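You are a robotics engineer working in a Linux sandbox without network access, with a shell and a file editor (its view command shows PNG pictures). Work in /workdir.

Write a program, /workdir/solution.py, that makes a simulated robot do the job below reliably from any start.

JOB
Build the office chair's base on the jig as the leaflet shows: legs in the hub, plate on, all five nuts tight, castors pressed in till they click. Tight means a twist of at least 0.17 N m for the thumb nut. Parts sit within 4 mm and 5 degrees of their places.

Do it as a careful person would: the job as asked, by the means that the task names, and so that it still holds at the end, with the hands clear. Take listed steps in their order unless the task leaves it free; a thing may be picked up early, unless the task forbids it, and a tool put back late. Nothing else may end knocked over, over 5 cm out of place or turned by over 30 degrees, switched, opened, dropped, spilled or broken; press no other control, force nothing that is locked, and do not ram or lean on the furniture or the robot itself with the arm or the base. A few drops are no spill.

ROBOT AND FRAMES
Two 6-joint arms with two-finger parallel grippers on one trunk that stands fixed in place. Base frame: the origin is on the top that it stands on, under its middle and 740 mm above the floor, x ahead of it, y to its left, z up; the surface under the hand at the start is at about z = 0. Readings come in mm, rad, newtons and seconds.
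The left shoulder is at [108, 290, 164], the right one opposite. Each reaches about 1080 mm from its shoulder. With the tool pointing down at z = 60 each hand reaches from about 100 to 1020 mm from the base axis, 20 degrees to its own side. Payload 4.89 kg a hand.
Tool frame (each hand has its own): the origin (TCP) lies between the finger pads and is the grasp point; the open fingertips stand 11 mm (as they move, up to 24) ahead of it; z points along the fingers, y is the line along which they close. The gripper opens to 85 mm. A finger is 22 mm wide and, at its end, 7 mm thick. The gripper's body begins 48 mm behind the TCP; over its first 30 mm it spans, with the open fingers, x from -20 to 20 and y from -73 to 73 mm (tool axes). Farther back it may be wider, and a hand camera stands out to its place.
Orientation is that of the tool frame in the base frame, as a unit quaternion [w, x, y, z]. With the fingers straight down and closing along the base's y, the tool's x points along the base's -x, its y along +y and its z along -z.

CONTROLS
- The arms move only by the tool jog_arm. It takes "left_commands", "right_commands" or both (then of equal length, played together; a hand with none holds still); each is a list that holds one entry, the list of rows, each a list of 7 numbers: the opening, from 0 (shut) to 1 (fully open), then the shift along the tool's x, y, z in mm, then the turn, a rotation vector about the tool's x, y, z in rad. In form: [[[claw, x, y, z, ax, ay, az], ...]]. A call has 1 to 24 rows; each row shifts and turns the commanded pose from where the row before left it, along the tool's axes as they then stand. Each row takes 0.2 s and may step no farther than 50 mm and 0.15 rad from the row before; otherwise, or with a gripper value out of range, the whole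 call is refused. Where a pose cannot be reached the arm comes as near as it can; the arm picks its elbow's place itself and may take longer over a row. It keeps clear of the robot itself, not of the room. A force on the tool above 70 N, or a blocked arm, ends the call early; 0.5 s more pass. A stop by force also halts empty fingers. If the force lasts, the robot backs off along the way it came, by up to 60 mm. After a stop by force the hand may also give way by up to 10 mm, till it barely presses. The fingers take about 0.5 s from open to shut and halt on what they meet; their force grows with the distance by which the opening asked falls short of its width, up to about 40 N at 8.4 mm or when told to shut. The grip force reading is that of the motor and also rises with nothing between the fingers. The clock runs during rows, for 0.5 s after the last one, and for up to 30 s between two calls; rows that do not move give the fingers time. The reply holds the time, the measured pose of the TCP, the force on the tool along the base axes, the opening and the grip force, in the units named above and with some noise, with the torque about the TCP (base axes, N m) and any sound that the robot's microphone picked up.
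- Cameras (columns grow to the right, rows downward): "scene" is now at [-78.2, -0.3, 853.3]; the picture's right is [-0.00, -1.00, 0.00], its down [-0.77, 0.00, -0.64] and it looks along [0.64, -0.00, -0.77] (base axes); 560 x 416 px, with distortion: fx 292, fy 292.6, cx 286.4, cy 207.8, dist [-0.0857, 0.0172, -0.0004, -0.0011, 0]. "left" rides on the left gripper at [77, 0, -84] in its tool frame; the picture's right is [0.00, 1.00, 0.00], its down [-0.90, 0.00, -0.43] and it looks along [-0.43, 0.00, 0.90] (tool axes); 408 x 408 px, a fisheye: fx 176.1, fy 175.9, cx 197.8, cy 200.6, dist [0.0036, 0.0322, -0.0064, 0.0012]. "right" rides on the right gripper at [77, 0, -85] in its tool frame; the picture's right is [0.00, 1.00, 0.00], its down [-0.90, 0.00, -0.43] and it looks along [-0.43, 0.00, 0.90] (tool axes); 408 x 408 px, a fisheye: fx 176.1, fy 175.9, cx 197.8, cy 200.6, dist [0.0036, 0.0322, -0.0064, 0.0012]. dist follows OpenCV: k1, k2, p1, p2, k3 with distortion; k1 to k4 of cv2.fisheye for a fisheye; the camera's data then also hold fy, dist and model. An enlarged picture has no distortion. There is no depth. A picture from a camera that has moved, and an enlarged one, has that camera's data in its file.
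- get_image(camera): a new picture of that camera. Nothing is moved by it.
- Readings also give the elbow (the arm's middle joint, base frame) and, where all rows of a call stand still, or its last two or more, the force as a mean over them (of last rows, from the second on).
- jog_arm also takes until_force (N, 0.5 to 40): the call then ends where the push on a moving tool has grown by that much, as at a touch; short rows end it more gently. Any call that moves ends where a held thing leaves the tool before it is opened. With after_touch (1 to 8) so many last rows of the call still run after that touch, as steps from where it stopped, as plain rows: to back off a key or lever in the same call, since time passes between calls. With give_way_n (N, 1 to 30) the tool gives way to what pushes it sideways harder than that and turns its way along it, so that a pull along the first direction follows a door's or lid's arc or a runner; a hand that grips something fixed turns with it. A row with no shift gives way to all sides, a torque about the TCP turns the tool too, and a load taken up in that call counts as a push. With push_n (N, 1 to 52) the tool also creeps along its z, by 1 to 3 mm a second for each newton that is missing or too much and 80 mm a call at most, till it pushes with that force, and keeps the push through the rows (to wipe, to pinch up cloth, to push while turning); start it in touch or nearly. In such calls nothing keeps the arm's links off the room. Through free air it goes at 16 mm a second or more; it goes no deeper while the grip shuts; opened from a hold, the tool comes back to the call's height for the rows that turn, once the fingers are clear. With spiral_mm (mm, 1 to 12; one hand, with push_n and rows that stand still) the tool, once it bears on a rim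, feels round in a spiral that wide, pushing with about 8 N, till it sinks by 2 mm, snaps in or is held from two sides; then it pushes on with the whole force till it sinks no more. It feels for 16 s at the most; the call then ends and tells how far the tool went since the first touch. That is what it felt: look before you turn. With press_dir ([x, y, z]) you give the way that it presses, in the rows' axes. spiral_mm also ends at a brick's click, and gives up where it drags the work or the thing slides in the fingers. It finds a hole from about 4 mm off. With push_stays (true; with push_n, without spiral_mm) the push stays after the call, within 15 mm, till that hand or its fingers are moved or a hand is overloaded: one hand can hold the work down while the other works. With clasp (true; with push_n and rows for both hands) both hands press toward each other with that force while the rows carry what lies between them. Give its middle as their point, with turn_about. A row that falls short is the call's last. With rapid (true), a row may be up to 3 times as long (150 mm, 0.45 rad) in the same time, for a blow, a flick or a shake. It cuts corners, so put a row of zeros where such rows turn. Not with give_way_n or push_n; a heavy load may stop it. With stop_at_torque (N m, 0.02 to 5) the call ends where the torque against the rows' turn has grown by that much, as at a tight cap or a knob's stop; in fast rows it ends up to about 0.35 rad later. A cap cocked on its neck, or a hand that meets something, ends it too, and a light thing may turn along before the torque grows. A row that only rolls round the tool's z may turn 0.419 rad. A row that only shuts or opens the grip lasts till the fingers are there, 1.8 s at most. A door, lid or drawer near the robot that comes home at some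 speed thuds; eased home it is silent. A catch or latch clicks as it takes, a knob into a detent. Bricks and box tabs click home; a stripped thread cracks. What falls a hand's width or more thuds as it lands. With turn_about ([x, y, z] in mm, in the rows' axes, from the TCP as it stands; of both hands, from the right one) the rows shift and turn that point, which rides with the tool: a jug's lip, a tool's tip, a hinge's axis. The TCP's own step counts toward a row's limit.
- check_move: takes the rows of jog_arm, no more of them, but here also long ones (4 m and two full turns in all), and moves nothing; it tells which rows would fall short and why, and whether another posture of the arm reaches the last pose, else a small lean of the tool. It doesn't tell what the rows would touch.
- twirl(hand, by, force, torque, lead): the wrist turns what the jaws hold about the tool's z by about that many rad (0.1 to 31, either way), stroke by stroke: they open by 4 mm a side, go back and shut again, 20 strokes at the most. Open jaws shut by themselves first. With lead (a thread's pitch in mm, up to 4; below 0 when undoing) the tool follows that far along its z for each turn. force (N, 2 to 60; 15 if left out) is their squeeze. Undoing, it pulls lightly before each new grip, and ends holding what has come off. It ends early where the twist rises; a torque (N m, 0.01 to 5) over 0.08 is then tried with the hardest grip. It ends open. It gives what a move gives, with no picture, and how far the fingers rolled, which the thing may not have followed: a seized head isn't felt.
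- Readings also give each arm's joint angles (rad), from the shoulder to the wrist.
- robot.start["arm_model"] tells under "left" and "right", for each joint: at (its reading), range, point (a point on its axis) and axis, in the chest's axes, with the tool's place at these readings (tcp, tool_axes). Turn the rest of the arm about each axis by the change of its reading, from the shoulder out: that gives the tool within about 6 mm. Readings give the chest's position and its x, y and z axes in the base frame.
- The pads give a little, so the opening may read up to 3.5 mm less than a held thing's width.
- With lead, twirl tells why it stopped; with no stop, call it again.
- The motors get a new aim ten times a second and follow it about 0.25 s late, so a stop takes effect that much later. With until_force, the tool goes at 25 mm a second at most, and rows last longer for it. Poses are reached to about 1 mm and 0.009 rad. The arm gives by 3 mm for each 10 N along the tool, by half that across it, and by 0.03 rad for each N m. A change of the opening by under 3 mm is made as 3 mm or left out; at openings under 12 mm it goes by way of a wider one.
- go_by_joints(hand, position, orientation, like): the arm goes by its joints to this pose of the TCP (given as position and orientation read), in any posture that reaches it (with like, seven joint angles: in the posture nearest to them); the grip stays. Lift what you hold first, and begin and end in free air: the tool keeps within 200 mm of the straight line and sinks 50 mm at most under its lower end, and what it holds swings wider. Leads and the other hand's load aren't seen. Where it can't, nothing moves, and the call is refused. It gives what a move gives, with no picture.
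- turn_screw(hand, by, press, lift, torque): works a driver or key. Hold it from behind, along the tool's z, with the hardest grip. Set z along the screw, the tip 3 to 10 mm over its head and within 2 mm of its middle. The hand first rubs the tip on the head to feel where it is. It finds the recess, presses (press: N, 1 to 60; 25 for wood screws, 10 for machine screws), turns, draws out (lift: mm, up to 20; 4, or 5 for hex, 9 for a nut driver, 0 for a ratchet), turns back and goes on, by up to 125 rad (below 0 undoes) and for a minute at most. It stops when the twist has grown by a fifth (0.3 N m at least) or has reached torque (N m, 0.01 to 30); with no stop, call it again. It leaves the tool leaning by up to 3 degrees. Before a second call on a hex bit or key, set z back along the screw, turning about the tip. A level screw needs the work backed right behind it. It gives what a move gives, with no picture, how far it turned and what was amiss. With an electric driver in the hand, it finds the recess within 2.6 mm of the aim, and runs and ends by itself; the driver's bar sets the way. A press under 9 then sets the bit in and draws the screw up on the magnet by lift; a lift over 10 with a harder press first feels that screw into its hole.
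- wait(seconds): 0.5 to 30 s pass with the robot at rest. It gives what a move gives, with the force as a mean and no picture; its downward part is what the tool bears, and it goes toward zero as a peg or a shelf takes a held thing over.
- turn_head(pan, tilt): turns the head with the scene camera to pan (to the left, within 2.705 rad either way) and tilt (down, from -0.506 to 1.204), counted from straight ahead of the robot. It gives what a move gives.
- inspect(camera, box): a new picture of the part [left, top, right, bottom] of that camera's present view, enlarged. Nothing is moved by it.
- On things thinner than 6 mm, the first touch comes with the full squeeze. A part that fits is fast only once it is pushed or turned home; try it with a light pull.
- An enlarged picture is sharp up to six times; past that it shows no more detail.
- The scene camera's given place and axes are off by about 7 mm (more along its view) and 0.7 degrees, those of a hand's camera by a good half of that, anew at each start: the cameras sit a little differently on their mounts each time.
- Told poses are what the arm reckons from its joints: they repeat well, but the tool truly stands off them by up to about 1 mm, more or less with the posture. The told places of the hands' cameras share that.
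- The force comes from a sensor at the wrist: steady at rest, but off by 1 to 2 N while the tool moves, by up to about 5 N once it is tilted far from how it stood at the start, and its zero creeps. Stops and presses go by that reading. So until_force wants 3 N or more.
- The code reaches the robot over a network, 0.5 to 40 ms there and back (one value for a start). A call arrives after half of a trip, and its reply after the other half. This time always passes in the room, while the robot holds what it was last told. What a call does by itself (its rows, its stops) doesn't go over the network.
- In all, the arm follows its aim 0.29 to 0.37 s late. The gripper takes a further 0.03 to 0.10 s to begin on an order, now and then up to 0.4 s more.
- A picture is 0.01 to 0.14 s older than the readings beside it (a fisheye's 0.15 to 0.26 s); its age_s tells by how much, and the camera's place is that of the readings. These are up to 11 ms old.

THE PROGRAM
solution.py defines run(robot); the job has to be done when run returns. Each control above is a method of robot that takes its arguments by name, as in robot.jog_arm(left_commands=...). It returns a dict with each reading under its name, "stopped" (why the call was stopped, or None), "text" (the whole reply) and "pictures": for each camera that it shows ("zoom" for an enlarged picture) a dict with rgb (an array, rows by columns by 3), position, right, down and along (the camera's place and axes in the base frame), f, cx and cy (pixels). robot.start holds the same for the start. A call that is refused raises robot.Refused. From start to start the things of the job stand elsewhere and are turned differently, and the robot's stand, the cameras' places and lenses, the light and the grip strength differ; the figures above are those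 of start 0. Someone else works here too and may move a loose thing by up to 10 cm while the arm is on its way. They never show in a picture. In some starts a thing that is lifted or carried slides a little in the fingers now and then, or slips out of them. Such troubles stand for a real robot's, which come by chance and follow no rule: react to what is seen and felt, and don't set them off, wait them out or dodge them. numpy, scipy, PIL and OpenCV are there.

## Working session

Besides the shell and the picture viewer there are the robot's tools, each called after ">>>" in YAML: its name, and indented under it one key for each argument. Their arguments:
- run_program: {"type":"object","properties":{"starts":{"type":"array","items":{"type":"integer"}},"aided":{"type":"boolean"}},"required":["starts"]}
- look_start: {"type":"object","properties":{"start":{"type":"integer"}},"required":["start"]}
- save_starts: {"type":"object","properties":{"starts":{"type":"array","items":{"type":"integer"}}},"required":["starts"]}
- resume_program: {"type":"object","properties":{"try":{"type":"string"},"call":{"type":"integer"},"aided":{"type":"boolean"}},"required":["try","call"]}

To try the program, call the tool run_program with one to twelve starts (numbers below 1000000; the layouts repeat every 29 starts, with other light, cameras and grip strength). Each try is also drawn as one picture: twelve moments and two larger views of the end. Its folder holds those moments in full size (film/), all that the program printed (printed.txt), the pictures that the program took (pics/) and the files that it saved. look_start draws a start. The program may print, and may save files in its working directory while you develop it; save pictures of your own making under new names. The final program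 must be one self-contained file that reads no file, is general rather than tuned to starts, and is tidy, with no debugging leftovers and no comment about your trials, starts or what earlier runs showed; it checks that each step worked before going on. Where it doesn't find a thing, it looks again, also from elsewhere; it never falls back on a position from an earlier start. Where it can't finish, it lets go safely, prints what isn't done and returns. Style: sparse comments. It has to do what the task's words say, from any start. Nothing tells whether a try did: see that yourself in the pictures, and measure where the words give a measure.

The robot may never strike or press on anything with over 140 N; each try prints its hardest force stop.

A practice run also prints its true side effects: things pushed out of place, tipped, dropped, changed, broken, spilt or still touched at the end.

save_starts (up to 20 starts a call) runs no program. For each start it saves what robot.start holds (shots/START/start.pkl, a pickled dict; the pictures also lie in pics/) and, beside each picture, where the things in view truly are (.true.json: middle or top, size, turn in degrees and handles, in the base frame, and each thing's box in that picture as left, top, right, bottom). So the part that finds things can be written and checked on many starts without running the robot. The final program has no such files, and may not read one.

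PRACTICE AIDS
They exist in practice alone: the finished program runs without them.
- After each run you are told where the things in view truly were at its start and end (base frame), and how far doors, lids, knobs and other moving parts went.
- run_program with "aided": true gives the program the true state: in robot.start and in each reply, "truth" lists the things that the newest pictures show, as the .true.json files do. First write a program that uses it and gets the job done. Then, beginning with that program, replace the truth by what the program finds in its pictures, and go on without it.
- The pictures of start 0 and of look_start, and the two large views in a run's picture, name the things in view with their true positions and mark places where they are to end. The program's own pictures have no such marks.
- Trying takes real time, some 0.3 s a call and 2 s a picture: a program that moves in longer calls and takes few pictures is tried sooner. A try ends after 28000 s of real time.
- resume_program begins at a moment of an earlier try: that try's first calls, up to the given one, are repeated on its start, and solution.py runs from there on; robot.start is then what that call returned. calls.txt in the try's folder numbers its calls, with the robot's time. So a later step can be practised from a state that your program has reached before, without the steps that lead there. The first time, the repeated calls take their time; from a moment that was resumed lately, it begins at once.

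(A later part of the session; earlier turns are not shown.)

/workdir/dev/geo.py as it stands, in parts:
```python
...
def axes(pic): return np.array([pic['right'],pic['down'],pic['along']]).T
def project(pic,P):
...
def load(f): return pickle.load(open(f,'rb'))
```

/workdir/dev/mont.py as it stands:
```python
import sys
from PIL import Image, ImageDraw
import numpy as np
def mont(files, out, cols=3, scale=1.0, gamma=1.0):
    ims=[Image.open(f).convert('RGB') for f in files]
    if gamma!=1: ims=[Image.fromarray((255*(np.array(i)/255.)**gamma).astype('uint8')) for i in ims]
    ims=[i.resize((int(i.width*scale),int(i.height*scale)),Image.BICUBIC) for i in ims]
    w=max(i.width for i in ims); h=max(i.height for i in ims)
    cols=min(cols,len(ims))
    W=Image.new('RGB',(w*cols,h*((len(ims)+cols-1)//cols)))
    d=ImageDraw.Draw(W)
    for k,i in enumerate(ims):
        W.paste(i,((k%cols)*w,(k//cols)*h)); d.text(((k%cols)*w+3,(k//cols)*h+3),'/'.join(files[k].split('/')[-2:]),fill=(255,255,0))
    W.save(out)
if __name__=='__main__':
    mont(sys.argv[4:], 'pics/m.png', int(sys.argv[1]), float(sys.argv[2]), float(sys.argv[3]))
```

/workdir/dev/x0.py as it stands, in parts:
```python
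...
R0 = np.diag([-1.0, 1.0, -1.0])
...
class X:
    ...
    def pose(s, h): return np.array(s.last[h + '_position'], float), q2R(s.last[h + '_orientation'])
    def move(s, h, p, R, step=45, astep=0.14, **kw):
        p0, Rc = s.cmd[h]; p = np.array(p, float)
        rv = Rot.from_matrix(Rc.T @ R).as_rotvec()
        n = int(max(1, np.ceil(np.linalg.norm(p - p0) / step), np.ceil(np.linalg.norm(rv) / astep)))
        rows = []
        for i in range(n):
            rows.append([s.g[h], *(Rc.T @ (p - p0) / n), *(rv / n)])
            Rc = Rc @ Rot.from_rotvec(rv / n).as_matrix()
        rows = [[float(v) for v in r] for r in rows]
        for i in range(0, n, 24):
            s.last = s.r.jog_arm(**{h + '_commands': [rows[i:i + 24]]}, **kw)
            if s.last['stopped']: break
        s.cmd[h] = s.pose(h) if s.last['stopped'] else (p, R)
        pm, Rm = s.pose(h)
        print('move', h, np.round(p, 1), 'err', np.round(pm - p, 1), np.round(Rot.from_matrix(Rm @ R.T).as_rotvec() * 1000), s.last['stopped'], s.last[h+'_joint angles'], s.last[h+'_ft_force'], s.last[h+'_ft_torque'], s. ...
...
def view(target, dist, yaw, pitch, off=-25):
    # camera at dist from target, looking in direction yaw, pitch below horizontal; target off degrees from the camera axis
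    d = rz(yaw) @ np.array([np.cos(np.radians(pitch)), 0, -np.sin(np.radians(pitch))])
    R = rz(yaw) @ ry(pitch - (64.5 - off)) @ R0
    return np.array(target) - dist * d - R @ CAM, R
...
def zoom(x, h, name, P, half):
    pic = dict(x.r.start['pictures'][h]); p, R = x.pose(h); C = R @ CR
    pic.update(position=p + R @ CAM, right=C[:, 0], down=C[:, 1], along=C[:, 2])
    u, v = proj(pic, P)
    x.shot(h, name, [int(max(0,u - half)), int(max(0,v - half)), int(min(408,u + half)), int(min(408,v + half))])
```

```bash
cd /workdir/dev; cat > cal.py <<'E'
from geo import *
from scipy.spatial.transform import Rotation as Rot
from scipy.optimize import least_squares
from scipy.ndimage import map_coordinates
from PIL import ImageDraw
def fix(pic,c):
    q=dict(pic); A=axes(pic); q['position']=pic['position']+A@c[:3]; A=A@Rot.from_rotvec(c[3:]).as_matrix()
    q['right'],q['down'],q['along']=A.T; return q
def seg(a,b,n):
    a,b=np.array(a,float),np.array(b,float); t=((np.arange(n)+1)/(n+1))[:,None]
    return a+(b-a)*t, np.tile((b-a)/np.linalg.norm(b-a),(n,1))
def arc(c,r,a0,a1,n):
    t=np.radians(a0+(a1-a0)*(np.arange(n)+.5)/n)
    return np.array(c)+r*np.c_[np.cos(t),np.sin(t),0*t], np.c_[-np.sin(t),np.cos(t),0*t]
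def rz(a): return Rot.from_euler('z', a, degrees=True).as_matrix()
def hub(s):
    R,ri,wi,wo,rw,zw=s
    xo=np.sqrt(R*R-wo*wo); a=np.degrees(np.arcsin(wo/R))
    E=[seg([ri,-wi,0],[ri,wi,0],10),seg([ri,wi,0],[xo,wo,0],10),seg([ri,-wi,0],[xo,-wo,0],10),arc([0,0,0],R,a+2,70-a,16),arc([0,0,zw],rw,0,72,6)]
    P=np.vstack([e[0] for e in E]);T=np.vstack([e[1] for e in E])
    return np.vstack([P@rz(72*k).T for k in range(5)]),np.vstack([T@rz(72*k).T for k in range(5)])
def gray(pic): return cv2.GaussianBlur(np.sqrt(pic['rgb'].astype('float32').mean(2)/255),(0,0),0.8)
def match(pic,P,T,w):
    uv=project(pic,P); t=project(pic,P+0.1*T)-uv; t/=np.linalg.norm(t,axis=1)[:,None]; n=np.c_[-t[:,1],t[:,0]]
    s=np.arange(-w-1,w+1.01,0.25); g=gray(pic); prof=0
    for o in(-2,-1,0,1,2):
        q=uv[:,None]+s[None,:,None]*n[:,None]+o*t[:,None]
        prof=prof+map_coordinates(g,[q[...,1],q[...,0]],order=1,mode='nearest')/5
    d=np.abs(prof[:,8:]-prof[:,:-8]); s=s[4:-4]
    k=np.argmax(d*np.exp(-0.5*(s/w)**2),1); i=np.arange(len(k))
    for _ in range(8):
        k=np.clip(k,1,len(s)-2); k=k+np.where(d[i,k+1]>d[i,k],1,np.where(d[i,k-1]>d[i,k],-1,0))
    k=np.clip(k,1,len(s)-2)
    den=d[i,k-1]-2*d[i,k]+d[i,k+1]; off=s[k]+0.25*np.clip(0.5*(d[i,k-1]-d[i,k+1])/np.minimum(den,-1e-6),-1,1)
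    H,W=g.shape; ok=(uv[:,0]>4)&(uv[:,0]<W-4)&(uv[:,1]>4)&(uv[:,1]<H-4)&(k>1)&(k<len(s)-2)
    return uv+off[:,None]*n,n,np.clip(d[i,k]/0.03,0,1)*ok*(d[i,k]>0.008)
def draw(pic,P,sc=1.5,gam=0.7,col='red'):
    im=Image.fromarray((255*(pic['rgb']/255.)**gam).astype('uint8')); im=im.resize((int(im.width*sc),int(im.height*sc)),Image.BICUBIC); d=ImageDraw.Draw(im)
    for u,v in (project(pic,P)+.5)*sc-.5: d.ellipse([u-.8,v-.8,u+.8,v+.8],fill=col)
    return im
def sheet(ims,cols,out='../pics/m.png'):
    w=max(i.width for i in ims); h=max(i.height for i in ims)
    W=Image.new('RGB',(w*cols,h*((len(ims)+cols-1)//cols)))
    for k,i in enumerate(ims): W.paste(i,((k%cols)*w,(k//cols)*h))
    W.save(out)
if __name__=='__main__':
    np.set_printoptions(precision=2,suppress=True,linewidth=170)
    r='../runs/006_start10/'
    for h in 'LR':
        pics=[load(r+f'hub{h}{i}.pkl') for i in range(7)]
        sh=np.array([75,37,19.5,13.5,22,0.]); poses=[]
        # each picture alone
        def world(p,sh):
            P,T=hub(sh); R=Rot.from_rotvec(p[3:6]).as_matrix(); return P@R.T+p[:3],T@R.T
        for pic in pics:
            best=None
            for dx in(-5,0,5):
              for dy in(-5,0,5):
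                p=np.array([670+dx,44+dy,60,0,0,0.])
                for w,nf in((12,[0,1]),(8,[0,1,2,5]),(4,range(6)),(2,range(6))):
                    q,n,wt=match(pic,*world(p,sh),w); nf=list(nf)
                    def f(z):
                        pp=p.copy();pp[nf]=z; return wt*((project(pic,world(pp,sh)[0])-q)*n).sum(1)
                    o=least_squares(f,p[nf],loss='cauchy',f_scale=w/4); p[nf]=o.x
                sc=(wt*(np.abs(o.fun)<1)).sum()
                if best is None or sc>best[0]: best=(sc,p)
            poses.append(best[1])
        z=np.r_[sh,np.ravel(poses)]
        for w in(4,2,2):
            M=[match(pic,*world(z[6+6*i:12+6*i],z[:6]),w) for i,pic in enumerate(pics)]
            def f(z): return np.concatenate([wt*((project(pic,world(z[6+6*i:12+6*i],z[:6])[0])-q)*n).sum(1) for i,(pic,(q,n,wt)) in enumerate(zip(pics,M))]+[[100*(z[0]-75)]])
            o=least_squares(f,z,loss='cauchy',f_scale=0.5,x_scale='jac'); z=o.x
        print(h,'shape',z[:6],'med',np.median(np.abs(o.fun))); print(z[6:].reshape(-1,6)*[1,1,1,57.3,57.3,57.3])
        y=np.r_[z[:6],670,44,60,0,0,0,np.zeros(6)]
        def f(y): return np.concatenate([wt*((project(fix(pic,y[12:]),world(y[6:12],y[:6])[0])-q)*n).sum(1) for pic,(q,n,wt) in zip(pics,M)])
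        o=least_squares(f,y,loss='soft_l1',f_scale=0.5,x_scale='jac'); y=o.x
        print('joint: shape',y[:6],'pose',y[6:9],y[9:12]*57.3,'cam',y[12:15],y[15:]*57.3,'med',np.median(np.abs(o.fun)))
        np.save(f'cal10{h}.npy',y[12:])
        for pic,(q,n,wt) in zip(pics,M):
            oo=least_squares(lambda p: wt*((project(fix(pic,y[12:]),world(p,y[:6])[0])-q)*n).sum(1),y[6:12],loss='cauchy',f_scale=.5)
            print('   ',(oo.x-y[6:12])*[1,1,1,57.3,57.3,57.3])
        if h=='L': sheet([draw(fix(pic,y[12:]),world(y[6:12],y[:6])[0]) for pic in pics[:6]],3)
E
time python3 cal.py
```

```text
L shape [75.   38.77 19.57 13.41 23.43 -4.1 ] med 0.11575928127649095
[[665.9   43.78  53.97  -0.34   0.21   0.05]
 [664.85  44.32  54.54   0.15   0.04  -0.22]
 [663.46  44.65  54.12   0.06  -0.16  -0.15]
 [666.78  40.32  55.56   0.19   0.14   0.29]
 [668.74  45.89  54.26   0.27   0.59   0.35]
 [664.88  46.08  54.41  -0.51   0.15   0.15]
 [663.76  46.08  54.29  -0.36  -0.2    0.25]]
joint: shape [74.26 38.42 19.42 13.24 23.21 -4.06] pose [664.83  45.    62.7 ] [-0.12 -0.12 -1.22] cam [ 1.64 -1.35 -6.97] [-0.56 -0.72  1.16] med 0.37374437070905825
    [ 0.43 -1.12 -0.5  -0.61 -0.2  -0.05]
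    [ 0.39  0.38  0.02 -0.38  0.34 -0.31]
    [ 0.18  0.17 -0.13  0.12  0.62 -0.24]
    [-0.01 -0.06  0.26 -0.1  -0.22  0.18]
    [-0.1   0.07 -0.43  0.59  0.15  0.21]
    [-0.18  0.13  0.17 -0.11 -0.33  0.06]
    [-0.12 -0.05  0.27  0.42 -0.14  0.16]
R shape [75.   38.92 19.44 13.38 23.58 -3.81] med 0.15970963038076763
[[665.58  45.63  56.88  -0.37   0.01   0.42]
 [664.11  46.15  56.63  -0.49  -0.39   0.68]
 [662.8   45.45  56.67   0.04  -0.32   0.85]
 [665.19  49.24  57.3   -0.35  -0.25   0.24]
 [668.34  45.38  56.82  -0.35   0.2   -0.  ]
 [666.9   45.01  57.02   0.08   0.27  -0.12]
 [664.81  43.91  56.76   0.07   0.15   0.13]]
joint: shape [74.68 38.76 19.35 13.3  23.46 -3.74] pose [664.54  44.97  62.85] [ 0.03 -0.13  0.41] cam [-1.91 -0.84 -5.75] [-0.34  0.29  0.03] med 0.42715261950863787
    [-0.07 -0.31  0.35 -0.11 -0.21  0.05]
    [ 0.03 -0.25  0.19 -0.11 -0.11  0.31]
    [-0.33  0.35  0.1  -0.    0.26  0.49]
    [-0.24  0.17 -0.09  0.02 -0.02  0.01]
    [ 0.16 -0.25 -0.32 -0.13 -0.01 -0.26]
    [ 1.04  0.46  0.31 -0.11 -0.03 -0.48]
    [ 0.07  0.23 -0.02 -0.4   0.2  -0.24]/workdir/dev/cal.py:18: RuntimeWarning: invalid value encountered in sqrt
  xo=np.sqrt(R*R-wo*wo); a=np.degrees(np.arcsin(wo/R))
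/workdir/dev/cal.py:18: RuntimeWarning: invalid value encountered in arcsin
  xo=np.sqrt(R*R-wo*wo); a=np.degrees(np.arcsin(wo/R))

real	0m11.771s
user	0m14.937s
sys	0m0.104s
```

View /workdir/pics/m.png

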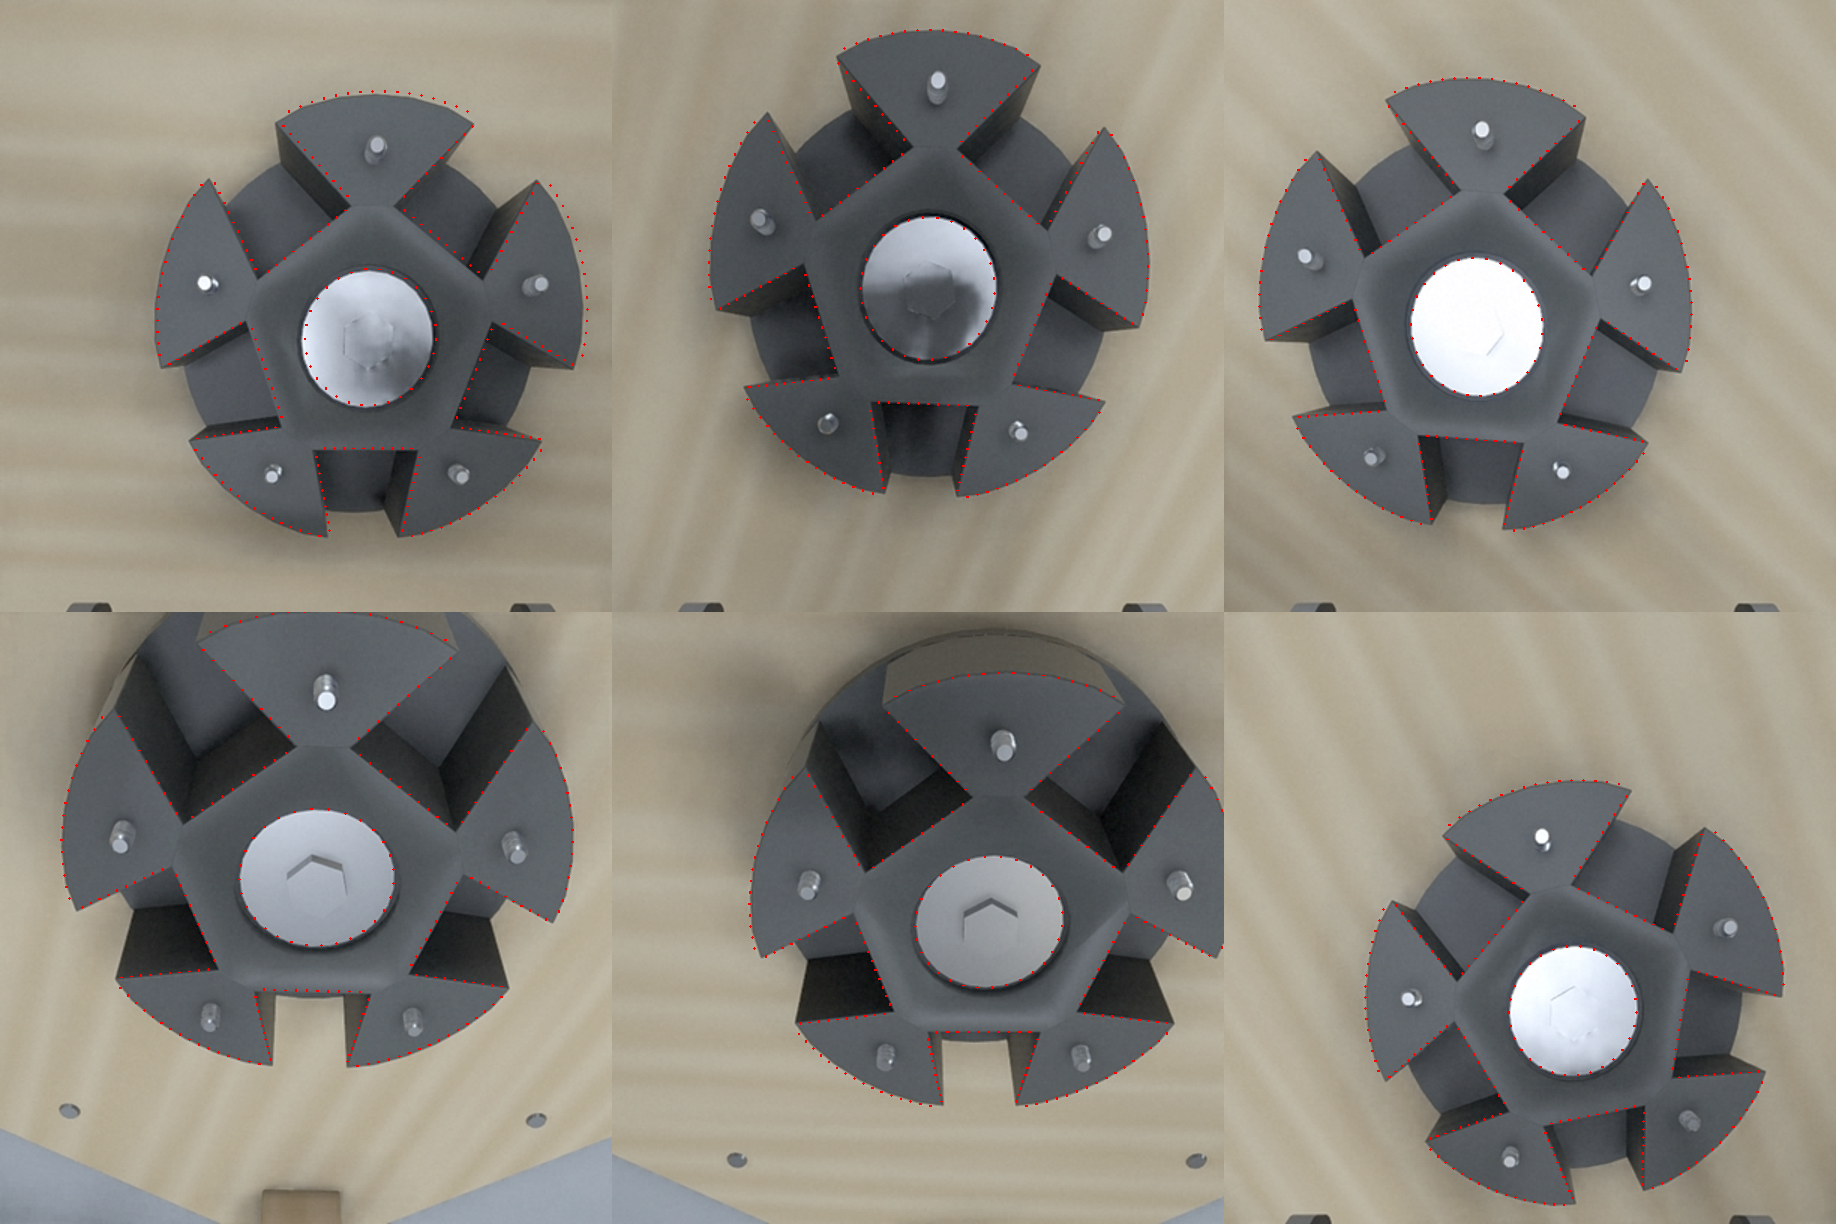

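```bash
cd /workdir; python3 - <<'E'
s=open('dev/x0.py').read()
s=s.replace("        rows = [[float(v) for v in r] for r in rows]\n        for i in range(0, n, 24):","        rows += [[s.g[h],0,0,0,0,0,0]]*still; n=len(rows)\n        rows = [[float(v) for v in r] for r in rows]\n        for i in range(0, n, 24):")
s=s.replace("astep=0.14, **kw","astep=0.14, still=3, **kw")
open('dev/x0.py','w').write(s)
E
cat dev/x0.py > solution.py; cat >> solution.py <<'E'
def run(robot):
    x = X(robot)
    H=[665,45,60]
    x.move('left', [600, 400, 350], R0)
    for i,(yaw,pitch,d,off) in enumerate([(0,90,200,-15),(-70,90,200,-15),(-140,90,200,-15),(-70,55,260,-10),(0,60,260,-10),(60,90,200,-15),(120,90,200,-15)]):
        x.move('left', *view(H,d,yaw,pitch,off)); zoom(x,'left',f'hubL{i}',H,75*200/d)
    B=[735,260,40]
    x.move('left', *view(B,230,0,80,-15)); zoom(x,'left','blk0',B,70)
    x.move('left', *view(B,260,-80,45,-10)); zoom(x,'left','blk1',B,70)
    C=[565,433,24]
    for i,(yaw,pitch,d,off) in enumerate([(0,90,190,-15),(-90,90,190,-15),(-90,40,240,-5),(0,40,240,-5),(90,45,240,-10),(-150,60,240,-10)]):
        if i==5: x.move('left', [600, 400, 250], R0)
        x.move('left', *view(C,d,yaw,pitch,off)); zoom(x,'left',f'cas{i}',C,52*190/d)
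    x.move('left', [600, 400, 250], R0)
    C=[826,599,9]
    for i,(yaw,pitch,d,off) in enumerate([(0,90,190,-15),(0,40,240,-5),(-60,60,240,-10)]):
        x.move('left', *view(C,d,yaw,pitch,off)); zoom(x,'left',f'pla{i}',C,80*190/d)
    C=[560,594,11]
    for i,(yaw,pitch,d,off) in enumerate([(0,90,160,-20),(0,30,220,0)]):
        x.move('left', *view(C,d,yaw,pitch,off)); zoom(x,'left',f'nut{i}',C,34)
    C=[650,380,30]
    for i,(yaw,pitch,d,off) in enumerate([(0,90,330,-15),(-90,55,330,-10)]):
        x.move('left', *view(C,d,yaw,pitch,off)); zoom(x,'left',f'strip{i}',C,110)
    x.move('left', [600, 400, 350], rz(-60)@R0)
    for i,(yaw,pitch,d,off) in enumerate([(0,90,200,-15),(70,90,200,-15),(140,90,200,-15),(70,55,260,-10),(0,60,260,-10),(-60,90,200,-15),(-120,90,200,-15)]):
        x.move('right', *view(H,d,yaw,pitch,off)); zoom(x,'right',f'hubR{i}',H,75*200/d)
    x.move('right', [600, -280, 300], R0)
    L=[790,-356,17]
    for i,(yaw,pitch,d,off) in enumerate([(0,90,220,-25),(0,50,280,-10),(-60,70,250,-10),(-90,90,220,-25)]):
        x.move('right', *view(L,d,yaw,pitch,off)); zoom(x,'right',f'leg{i}',L,90*220/d)
    L=[470,-356,17]
    x.move('right', [600, -280, 300], rz(-100)@R0)
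    for i,(yaw,pitch,d,off) in enumerate([(-150,55,270,-10)]):
        x.move('right', *view(L,d,yaw,pitch,off)); zoom(x,'right',f'legb{i}',L,90*220/d)
E
```

```text
(no output)
```

>>> run_program:
  starts: [10]

```text
start 10: the program ran to its end; ended at 127 s after 74 calls; force stops 0; side effects: none; picture: runs/007_start10/film.png
truly, at the start (base frame, mm): base leg middle [790.0, -356.0, 17.0], turned 90.0 degrees; base leg middle [710.0, -356.0, 17.0], turned 90.0 degrees; base leg middle [630.0, -356.0, 17.0], turned 90.0 degrees; base leg middle [550.0, -356.0, 17.0], turned 90.0 degrees; base leg middle [470.0, -356.0, 17.0], turned 90.0 degrees; clamp plate middle [826.0, 599.0, 9.0], turned 143.0 degrees; twin-wheel castor middle [863.0, 446.0, 24.0], turned -90.0 degrees; thumb nut middle [463.0, 518.0, 11.0], turned -89.0 degrees; twin-wheel castor middle [565.0, 220.0, 27.0], turned -91.0 degrees; thumb nut middle [560.0, 594.0, 11.0], turned 162.0 degrees; twin-wheel castor middle [789.0, 224.0, 27.0], turned -157.0 degrees; thumb nut middle [580.0, 498.0, 11.0], turned 171.0 degrees; twin-wheel castor middle [565.0, 433.0, 24.0], turned -78.0 degrees; thumb nut middle [467.0, 449.0, 11.0], turned 103.0 degrees; twin-wheel castor middle [472.0, 311.0, 24.0], turned -147.0 degrees; thumb nut middle [774.0, 454.0, 11.0], turned -70.0 degrees
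truly, at the end (base frame, mm): base leg middle [790.0, -356.0, 17.0], turned 90.0 degrees; base leg middle [710.0, -356.0, 17.0], turned 90.0 degrees; base leg middle [630.0, -356.0, 17.0], turned 90.0 degrees; base leg middle [550.0, -356.0, 17.0], turned 90.0 degrees; base leg middle [470.0, -356.0, 17.0], turned 90.0 degrees; clamp plate middle [826.0, 599.0, 9.0], turned 143.0 degrees; twin-wheel castor middle [863.0, 446.0, 24.0], turned -90.0 degrees; thumb nut middle [463.0, 518.0, 11.0], turned -89.0 degrees; twin-wheel castor middle [565.0, 220.0, 27.0], turned -91.0 degrees; thumb nut middle [560.0, 594.0, 11.0], turned 162.0 degrees; twin-wheel castor middle [789.0, 224.0, 27.0], turned -157.0 degrees; thumb nut middle [580.0, 498.0, 11.0], turned 171.0 degrees; twin-wheel castor middle [565.0, 433.0, 24.0], turned -78.0 degrees; thumb nut middle [467.0, 449.0, 11.0], turned 103.0 degrees; twin-wheel castor middle [472.0, 311.0, 24.0], turned -147.0 degrees; thumb nut middle [774.0, 454.0, 11.0], turned -70.0 degrees
265, -2.033] [-0.4, 0.2, -0.2] [-0.02, -0.05, 0.0] 85.2
move left [600. 400. 350.] err [ 0.5 -0.7  0.3] [-2.  1. -2.] None [-0.213, 0.077, 0.0, 1.484, 1.559, 1.569, -1.262] [-0.3, 0.5, -0.2] [-0.07, -0.02, -0.01] 85.2
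move right [725.3  45.  162.9] err [-0.4  0.3 -0.3] [ 0. -3.  0.] None [0.422, 0.953, 0.0, 0.6, 1.389, 1.497, 0.417] [0.7, -0.7, 0.3] [0.08, 0.12, -0.01] 85.2
move right [685.6 101.7 162.9] err [-0.2  0.4 -0.4] [ 2. -1.  2.] None [0.564, 0.974, 0.0, 0.565, 1.396, 1.682, -0.651] [0.7, -0.7, 0.1] [0.1, 0.12, -0.03] 85.2
move right [618.8  83.8 162.9] err [0.  0.1 0.1] [-4. -1. -1.] None [0.613, 0.653, 0.0, 1.19, 1.89, 1.751, -1.836] [-0.4, 0.3, 0.0] [-0.02, -0.04, 0.01] 85.2
move right [ 6.485e+02 -4.000e-01  2.190e+02] err [ 0.2 -0.1  0.2] [-2.  0.  6.] None [0.344, 0.426, 0.0, 1.471, 2.119, 1.311, -0.853] [0.1, 1.2, -1.2] [-0.16, 0.02, 0.0] 85.2
move right [630.7  45.  222.6] err [-0.2  0.2 -0. ] [-1. -6.  4.] None [0.545, 0.492, 0.0, 1.347, 2.059, 1.703, 0.527] [-0.5, -0.2, 0.0] [0.03, -0.04, 0.03] 85.2
move right [695.2  -7.2 162.9] err [ 0.5 -0.2  0.3] [-2. -2.  2.] None [0.34, 0.67, 0.0, 1.138, 1.777, 1.395, 1.384] [-0.1, 0.1, 0.0] [-0.03, 0.0, 0.01] 85.2
move right [634.8  -7.2 162.9] err [ 0.4  0.2 -0.4] [-2. -1.  5.] None [0.394, 0.478, 0.0, 1.499, 2.124, 1.461, 2.492] [0.0, 0.8, 0.0] [-0.14, 0.01, 0.0] 85.2
move right [ 600. -280.  300.] err [ 0.2 -0.6 -0.3] [-2. -2. -2.] None [0.01, 0.122, 0.0, 1.562, 1.686, 1.573, 0.014] [-0.3, -0.3, 0.3] [0.02, -0.03, 0.0] 85.2
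move right [ 866.3 -356.   151.8] err [ 0.5 -0.2  0.2] [-2. -3. -2.] None [-0.087, 0.824, 0.0, 0.894, 1.714, 1.573, -0.084] [-0.4, 0.1, 0.2] [-0.02, -0.03, -0.01] 85.2
move right [ 715.1 -356.   186.5] err [ 0.6 -0.3  0.1] [ 0.  2. -2.] None [-0.127, 0.283, 0.0, 1.843, 2.548, 1.518, -0.115] [-0.4, 1.4, -0.6] [-0.18, -0.05, -0.04] 85.2
move right [ 788.9 -354.2  173.7] err [ 0.8 -0.1 -0.3] [-2. -1. -1.] None [-0.072, 0.586, 0.0, 1.264, 1.894, 1.637, 0.974] [-0.6, 1.1, 1.0] [-0.16, -0.05, 0.0] 85.2
move right [ 790.  -432.3  151.8] err [ 0.5 -0.2 -0. ] [-0. -6. -0.] None [-0.204, 0.611, 0.0, 1.269, 1.881, 1.562, 1.367] [0.4, 0.5, 0.5] [-0.08, 0.1, 0.04] 85.2
move right [ 600. -280.  300.] err [ 0.2  0.  -0.4] [-1.  2. -2.] None [0.01, 0.124, 0.0, 1.559, 1.681, 1.571, 1.758] [0.4, -0.4, -0.4] [0.06, 0.09, 0.01] 85.2
move right [ 516.8 -329.   184.2] err [ 0.2 -0.  -0.6] [-2. -2.  2.] None [-0.003, 0.154, 0.0, 1.791, 1.649, 1.742, 2.637] [0.8, -1.3, 0.6] [0.2, 0.07, -0.07] 85.2
```

```bash
cd /workdir/dev; grep -c blocked ../runs/007_start10/printed.txt; sed -i 's/006_start10/007_start10/; s/670+dx,44+dy/665+dx,45+dy/' cal.py; python3 cal.py 2>/dev/null; cd ..; r=runs/007_start10;  python3 dev/mont.py 4 1.15 0.6 $r/{blk0,blk1,strip0,strip1,pla0,pla1,nut0,nut1,leg0,leg1,leg3,legb0}.png
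```

```text
1
L shape [75.   38.77 19.51 13.56 23.4  -3.97] med 0.1129876078515768
[[665.51  45.23  54.18  -0.11   0.34   0.04]
 [664.8   44.16  54.24   0.21   0.07   0.02]
 [663.57  44.34  54.43   0.13  -0.22   0.01]
 [666.77  39.69  54.82   0.45   0.14   0.04]
 [669.16  45.31  54.62   0.05   0.37   0.02]
 [664.56  45.84  54.4   -0.35   0.17   0.02]
 [663.72  45.66  54.    -0.29  -0.13   0.01]]
joint: shape [73.86 38.19 19.22 13.34 23.05 -3.9 ] pose [664.32  44.95  62.9 ] [ 0.09 -0.07 -0.44] cam [ 0.25 -0.84 -5.97] [-0.39 -0.22  0.41] med 0.1821247067608571
    [ 0.19  0.12 -0.03 -0.3   0.02  0.02]
    [ 0.03  0.07  0.04 -0.28  0.1   0.01]
    [-0.09  0.14  0.23 -0.13  0.22 -0.01]
    [ 0.09 -0.06 -0.09  0.04 -0.05  0.03]
    [-0.12 -0.06  0.18  0.05  0.04 -0.  ]
    [-0.13 -0.05  0.19 -0.16 -0.05  0.01]
    [ 0.02 -0.05 -0.17  0.01  0.04 -0.  ]
R shape [75.   38.91 19.37 13.53 23.59 -3.79] med 0.1443460827278774
[[665.83  45.54  56.77  -0.36   0.13   0.4 ]
 [664.6   45.73  56.74  -0.48  -0.29   0.37]
 [663.81  44.59  56.75   0.05  -0.29   0.38]
 [665.37  48.65  57.19  -0.38  -0.37   0.18]
 [668.59  45.47  56.81  -0.4    0.1    0.28]
 [665.78  44.42  56.66  -0.13   0.2    0.42]
 [664.93  43.6   56.76   0.1    0.21   0.44]]
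joint: shape [73.83 38.31 19.09 13.31 23.22 -3.7 ] pose [664.88  44.69  61.84] [-0.04  0.04 -0.39] cam [-1.19 -0.55 -2.2 ] [-0.08 -0.05  0.8 ] med 0.21851783972369782
    [ 0.1   0.18  0.05 -0.16  0.01  0.01]
    [ 0.06  0.04  0.03 -0.31 -0.2  -0.03]
    [-0.02 -0.11  0.05  0.02 -0.18 -0.01]
    [-0.08 -0.11  0.09 -0.08  0.06 -0.03]
    [ 0.1  -0.05  0.01  0.12 -0.02  0.03]
    [-0.09  0.13 -0.05 -0.07 -0.01  0.03]
    [-0.13 -0.03  0.05  0.    0.07  0.04]
```

View /workdir/pics/m.png

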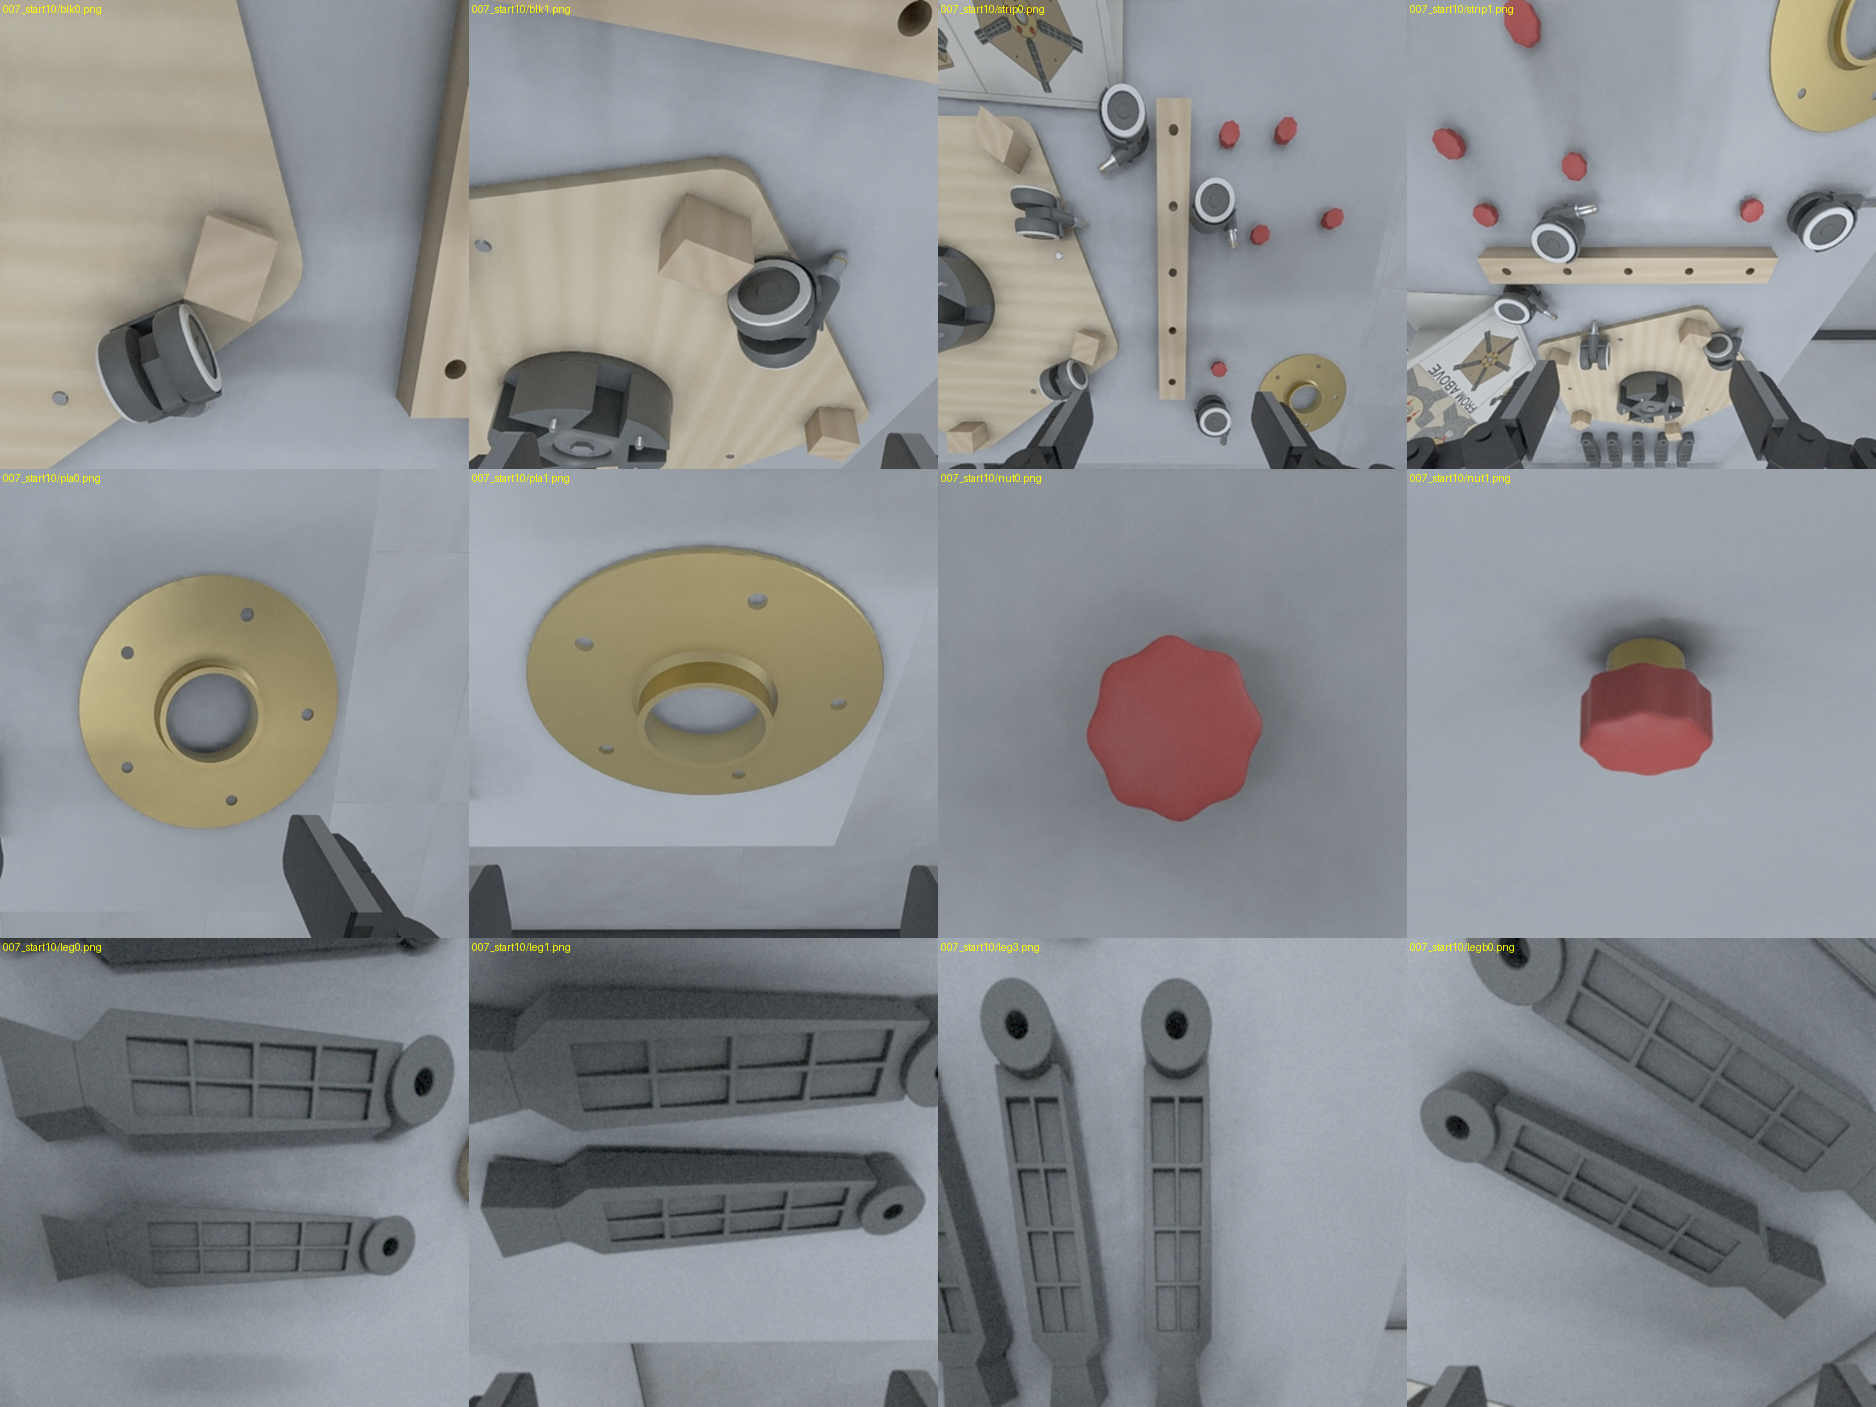

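```bash
cd /workdir; grep blocked runs/007_start10/printed.txt; r=runs/007_start10;  python3 dev/mont.py 3 1.5 0.55 $r/cas{0,1,2,3,4,5}.png; cp pics/m.png pics/m1.png; python3 dev/mont.py 2 2.25 0.55 $r/{leg0,leg1,leg3,legb0}.png
```

```text
move left [886.3 599.  101.9] err [-49.8 -37.6  34.2] [  2. -39.  -4.] stopped in row 10 (left hand): the arm was blocked (upper arm on something outside); the commanded pose is now the measured one [-0.335, 0.871, 0.0, 0.827, 1.56, 1.62, -0.335] [-0.7, 0.2, 0.1] [-0.05, -0.08, 0.0] 85.2
```

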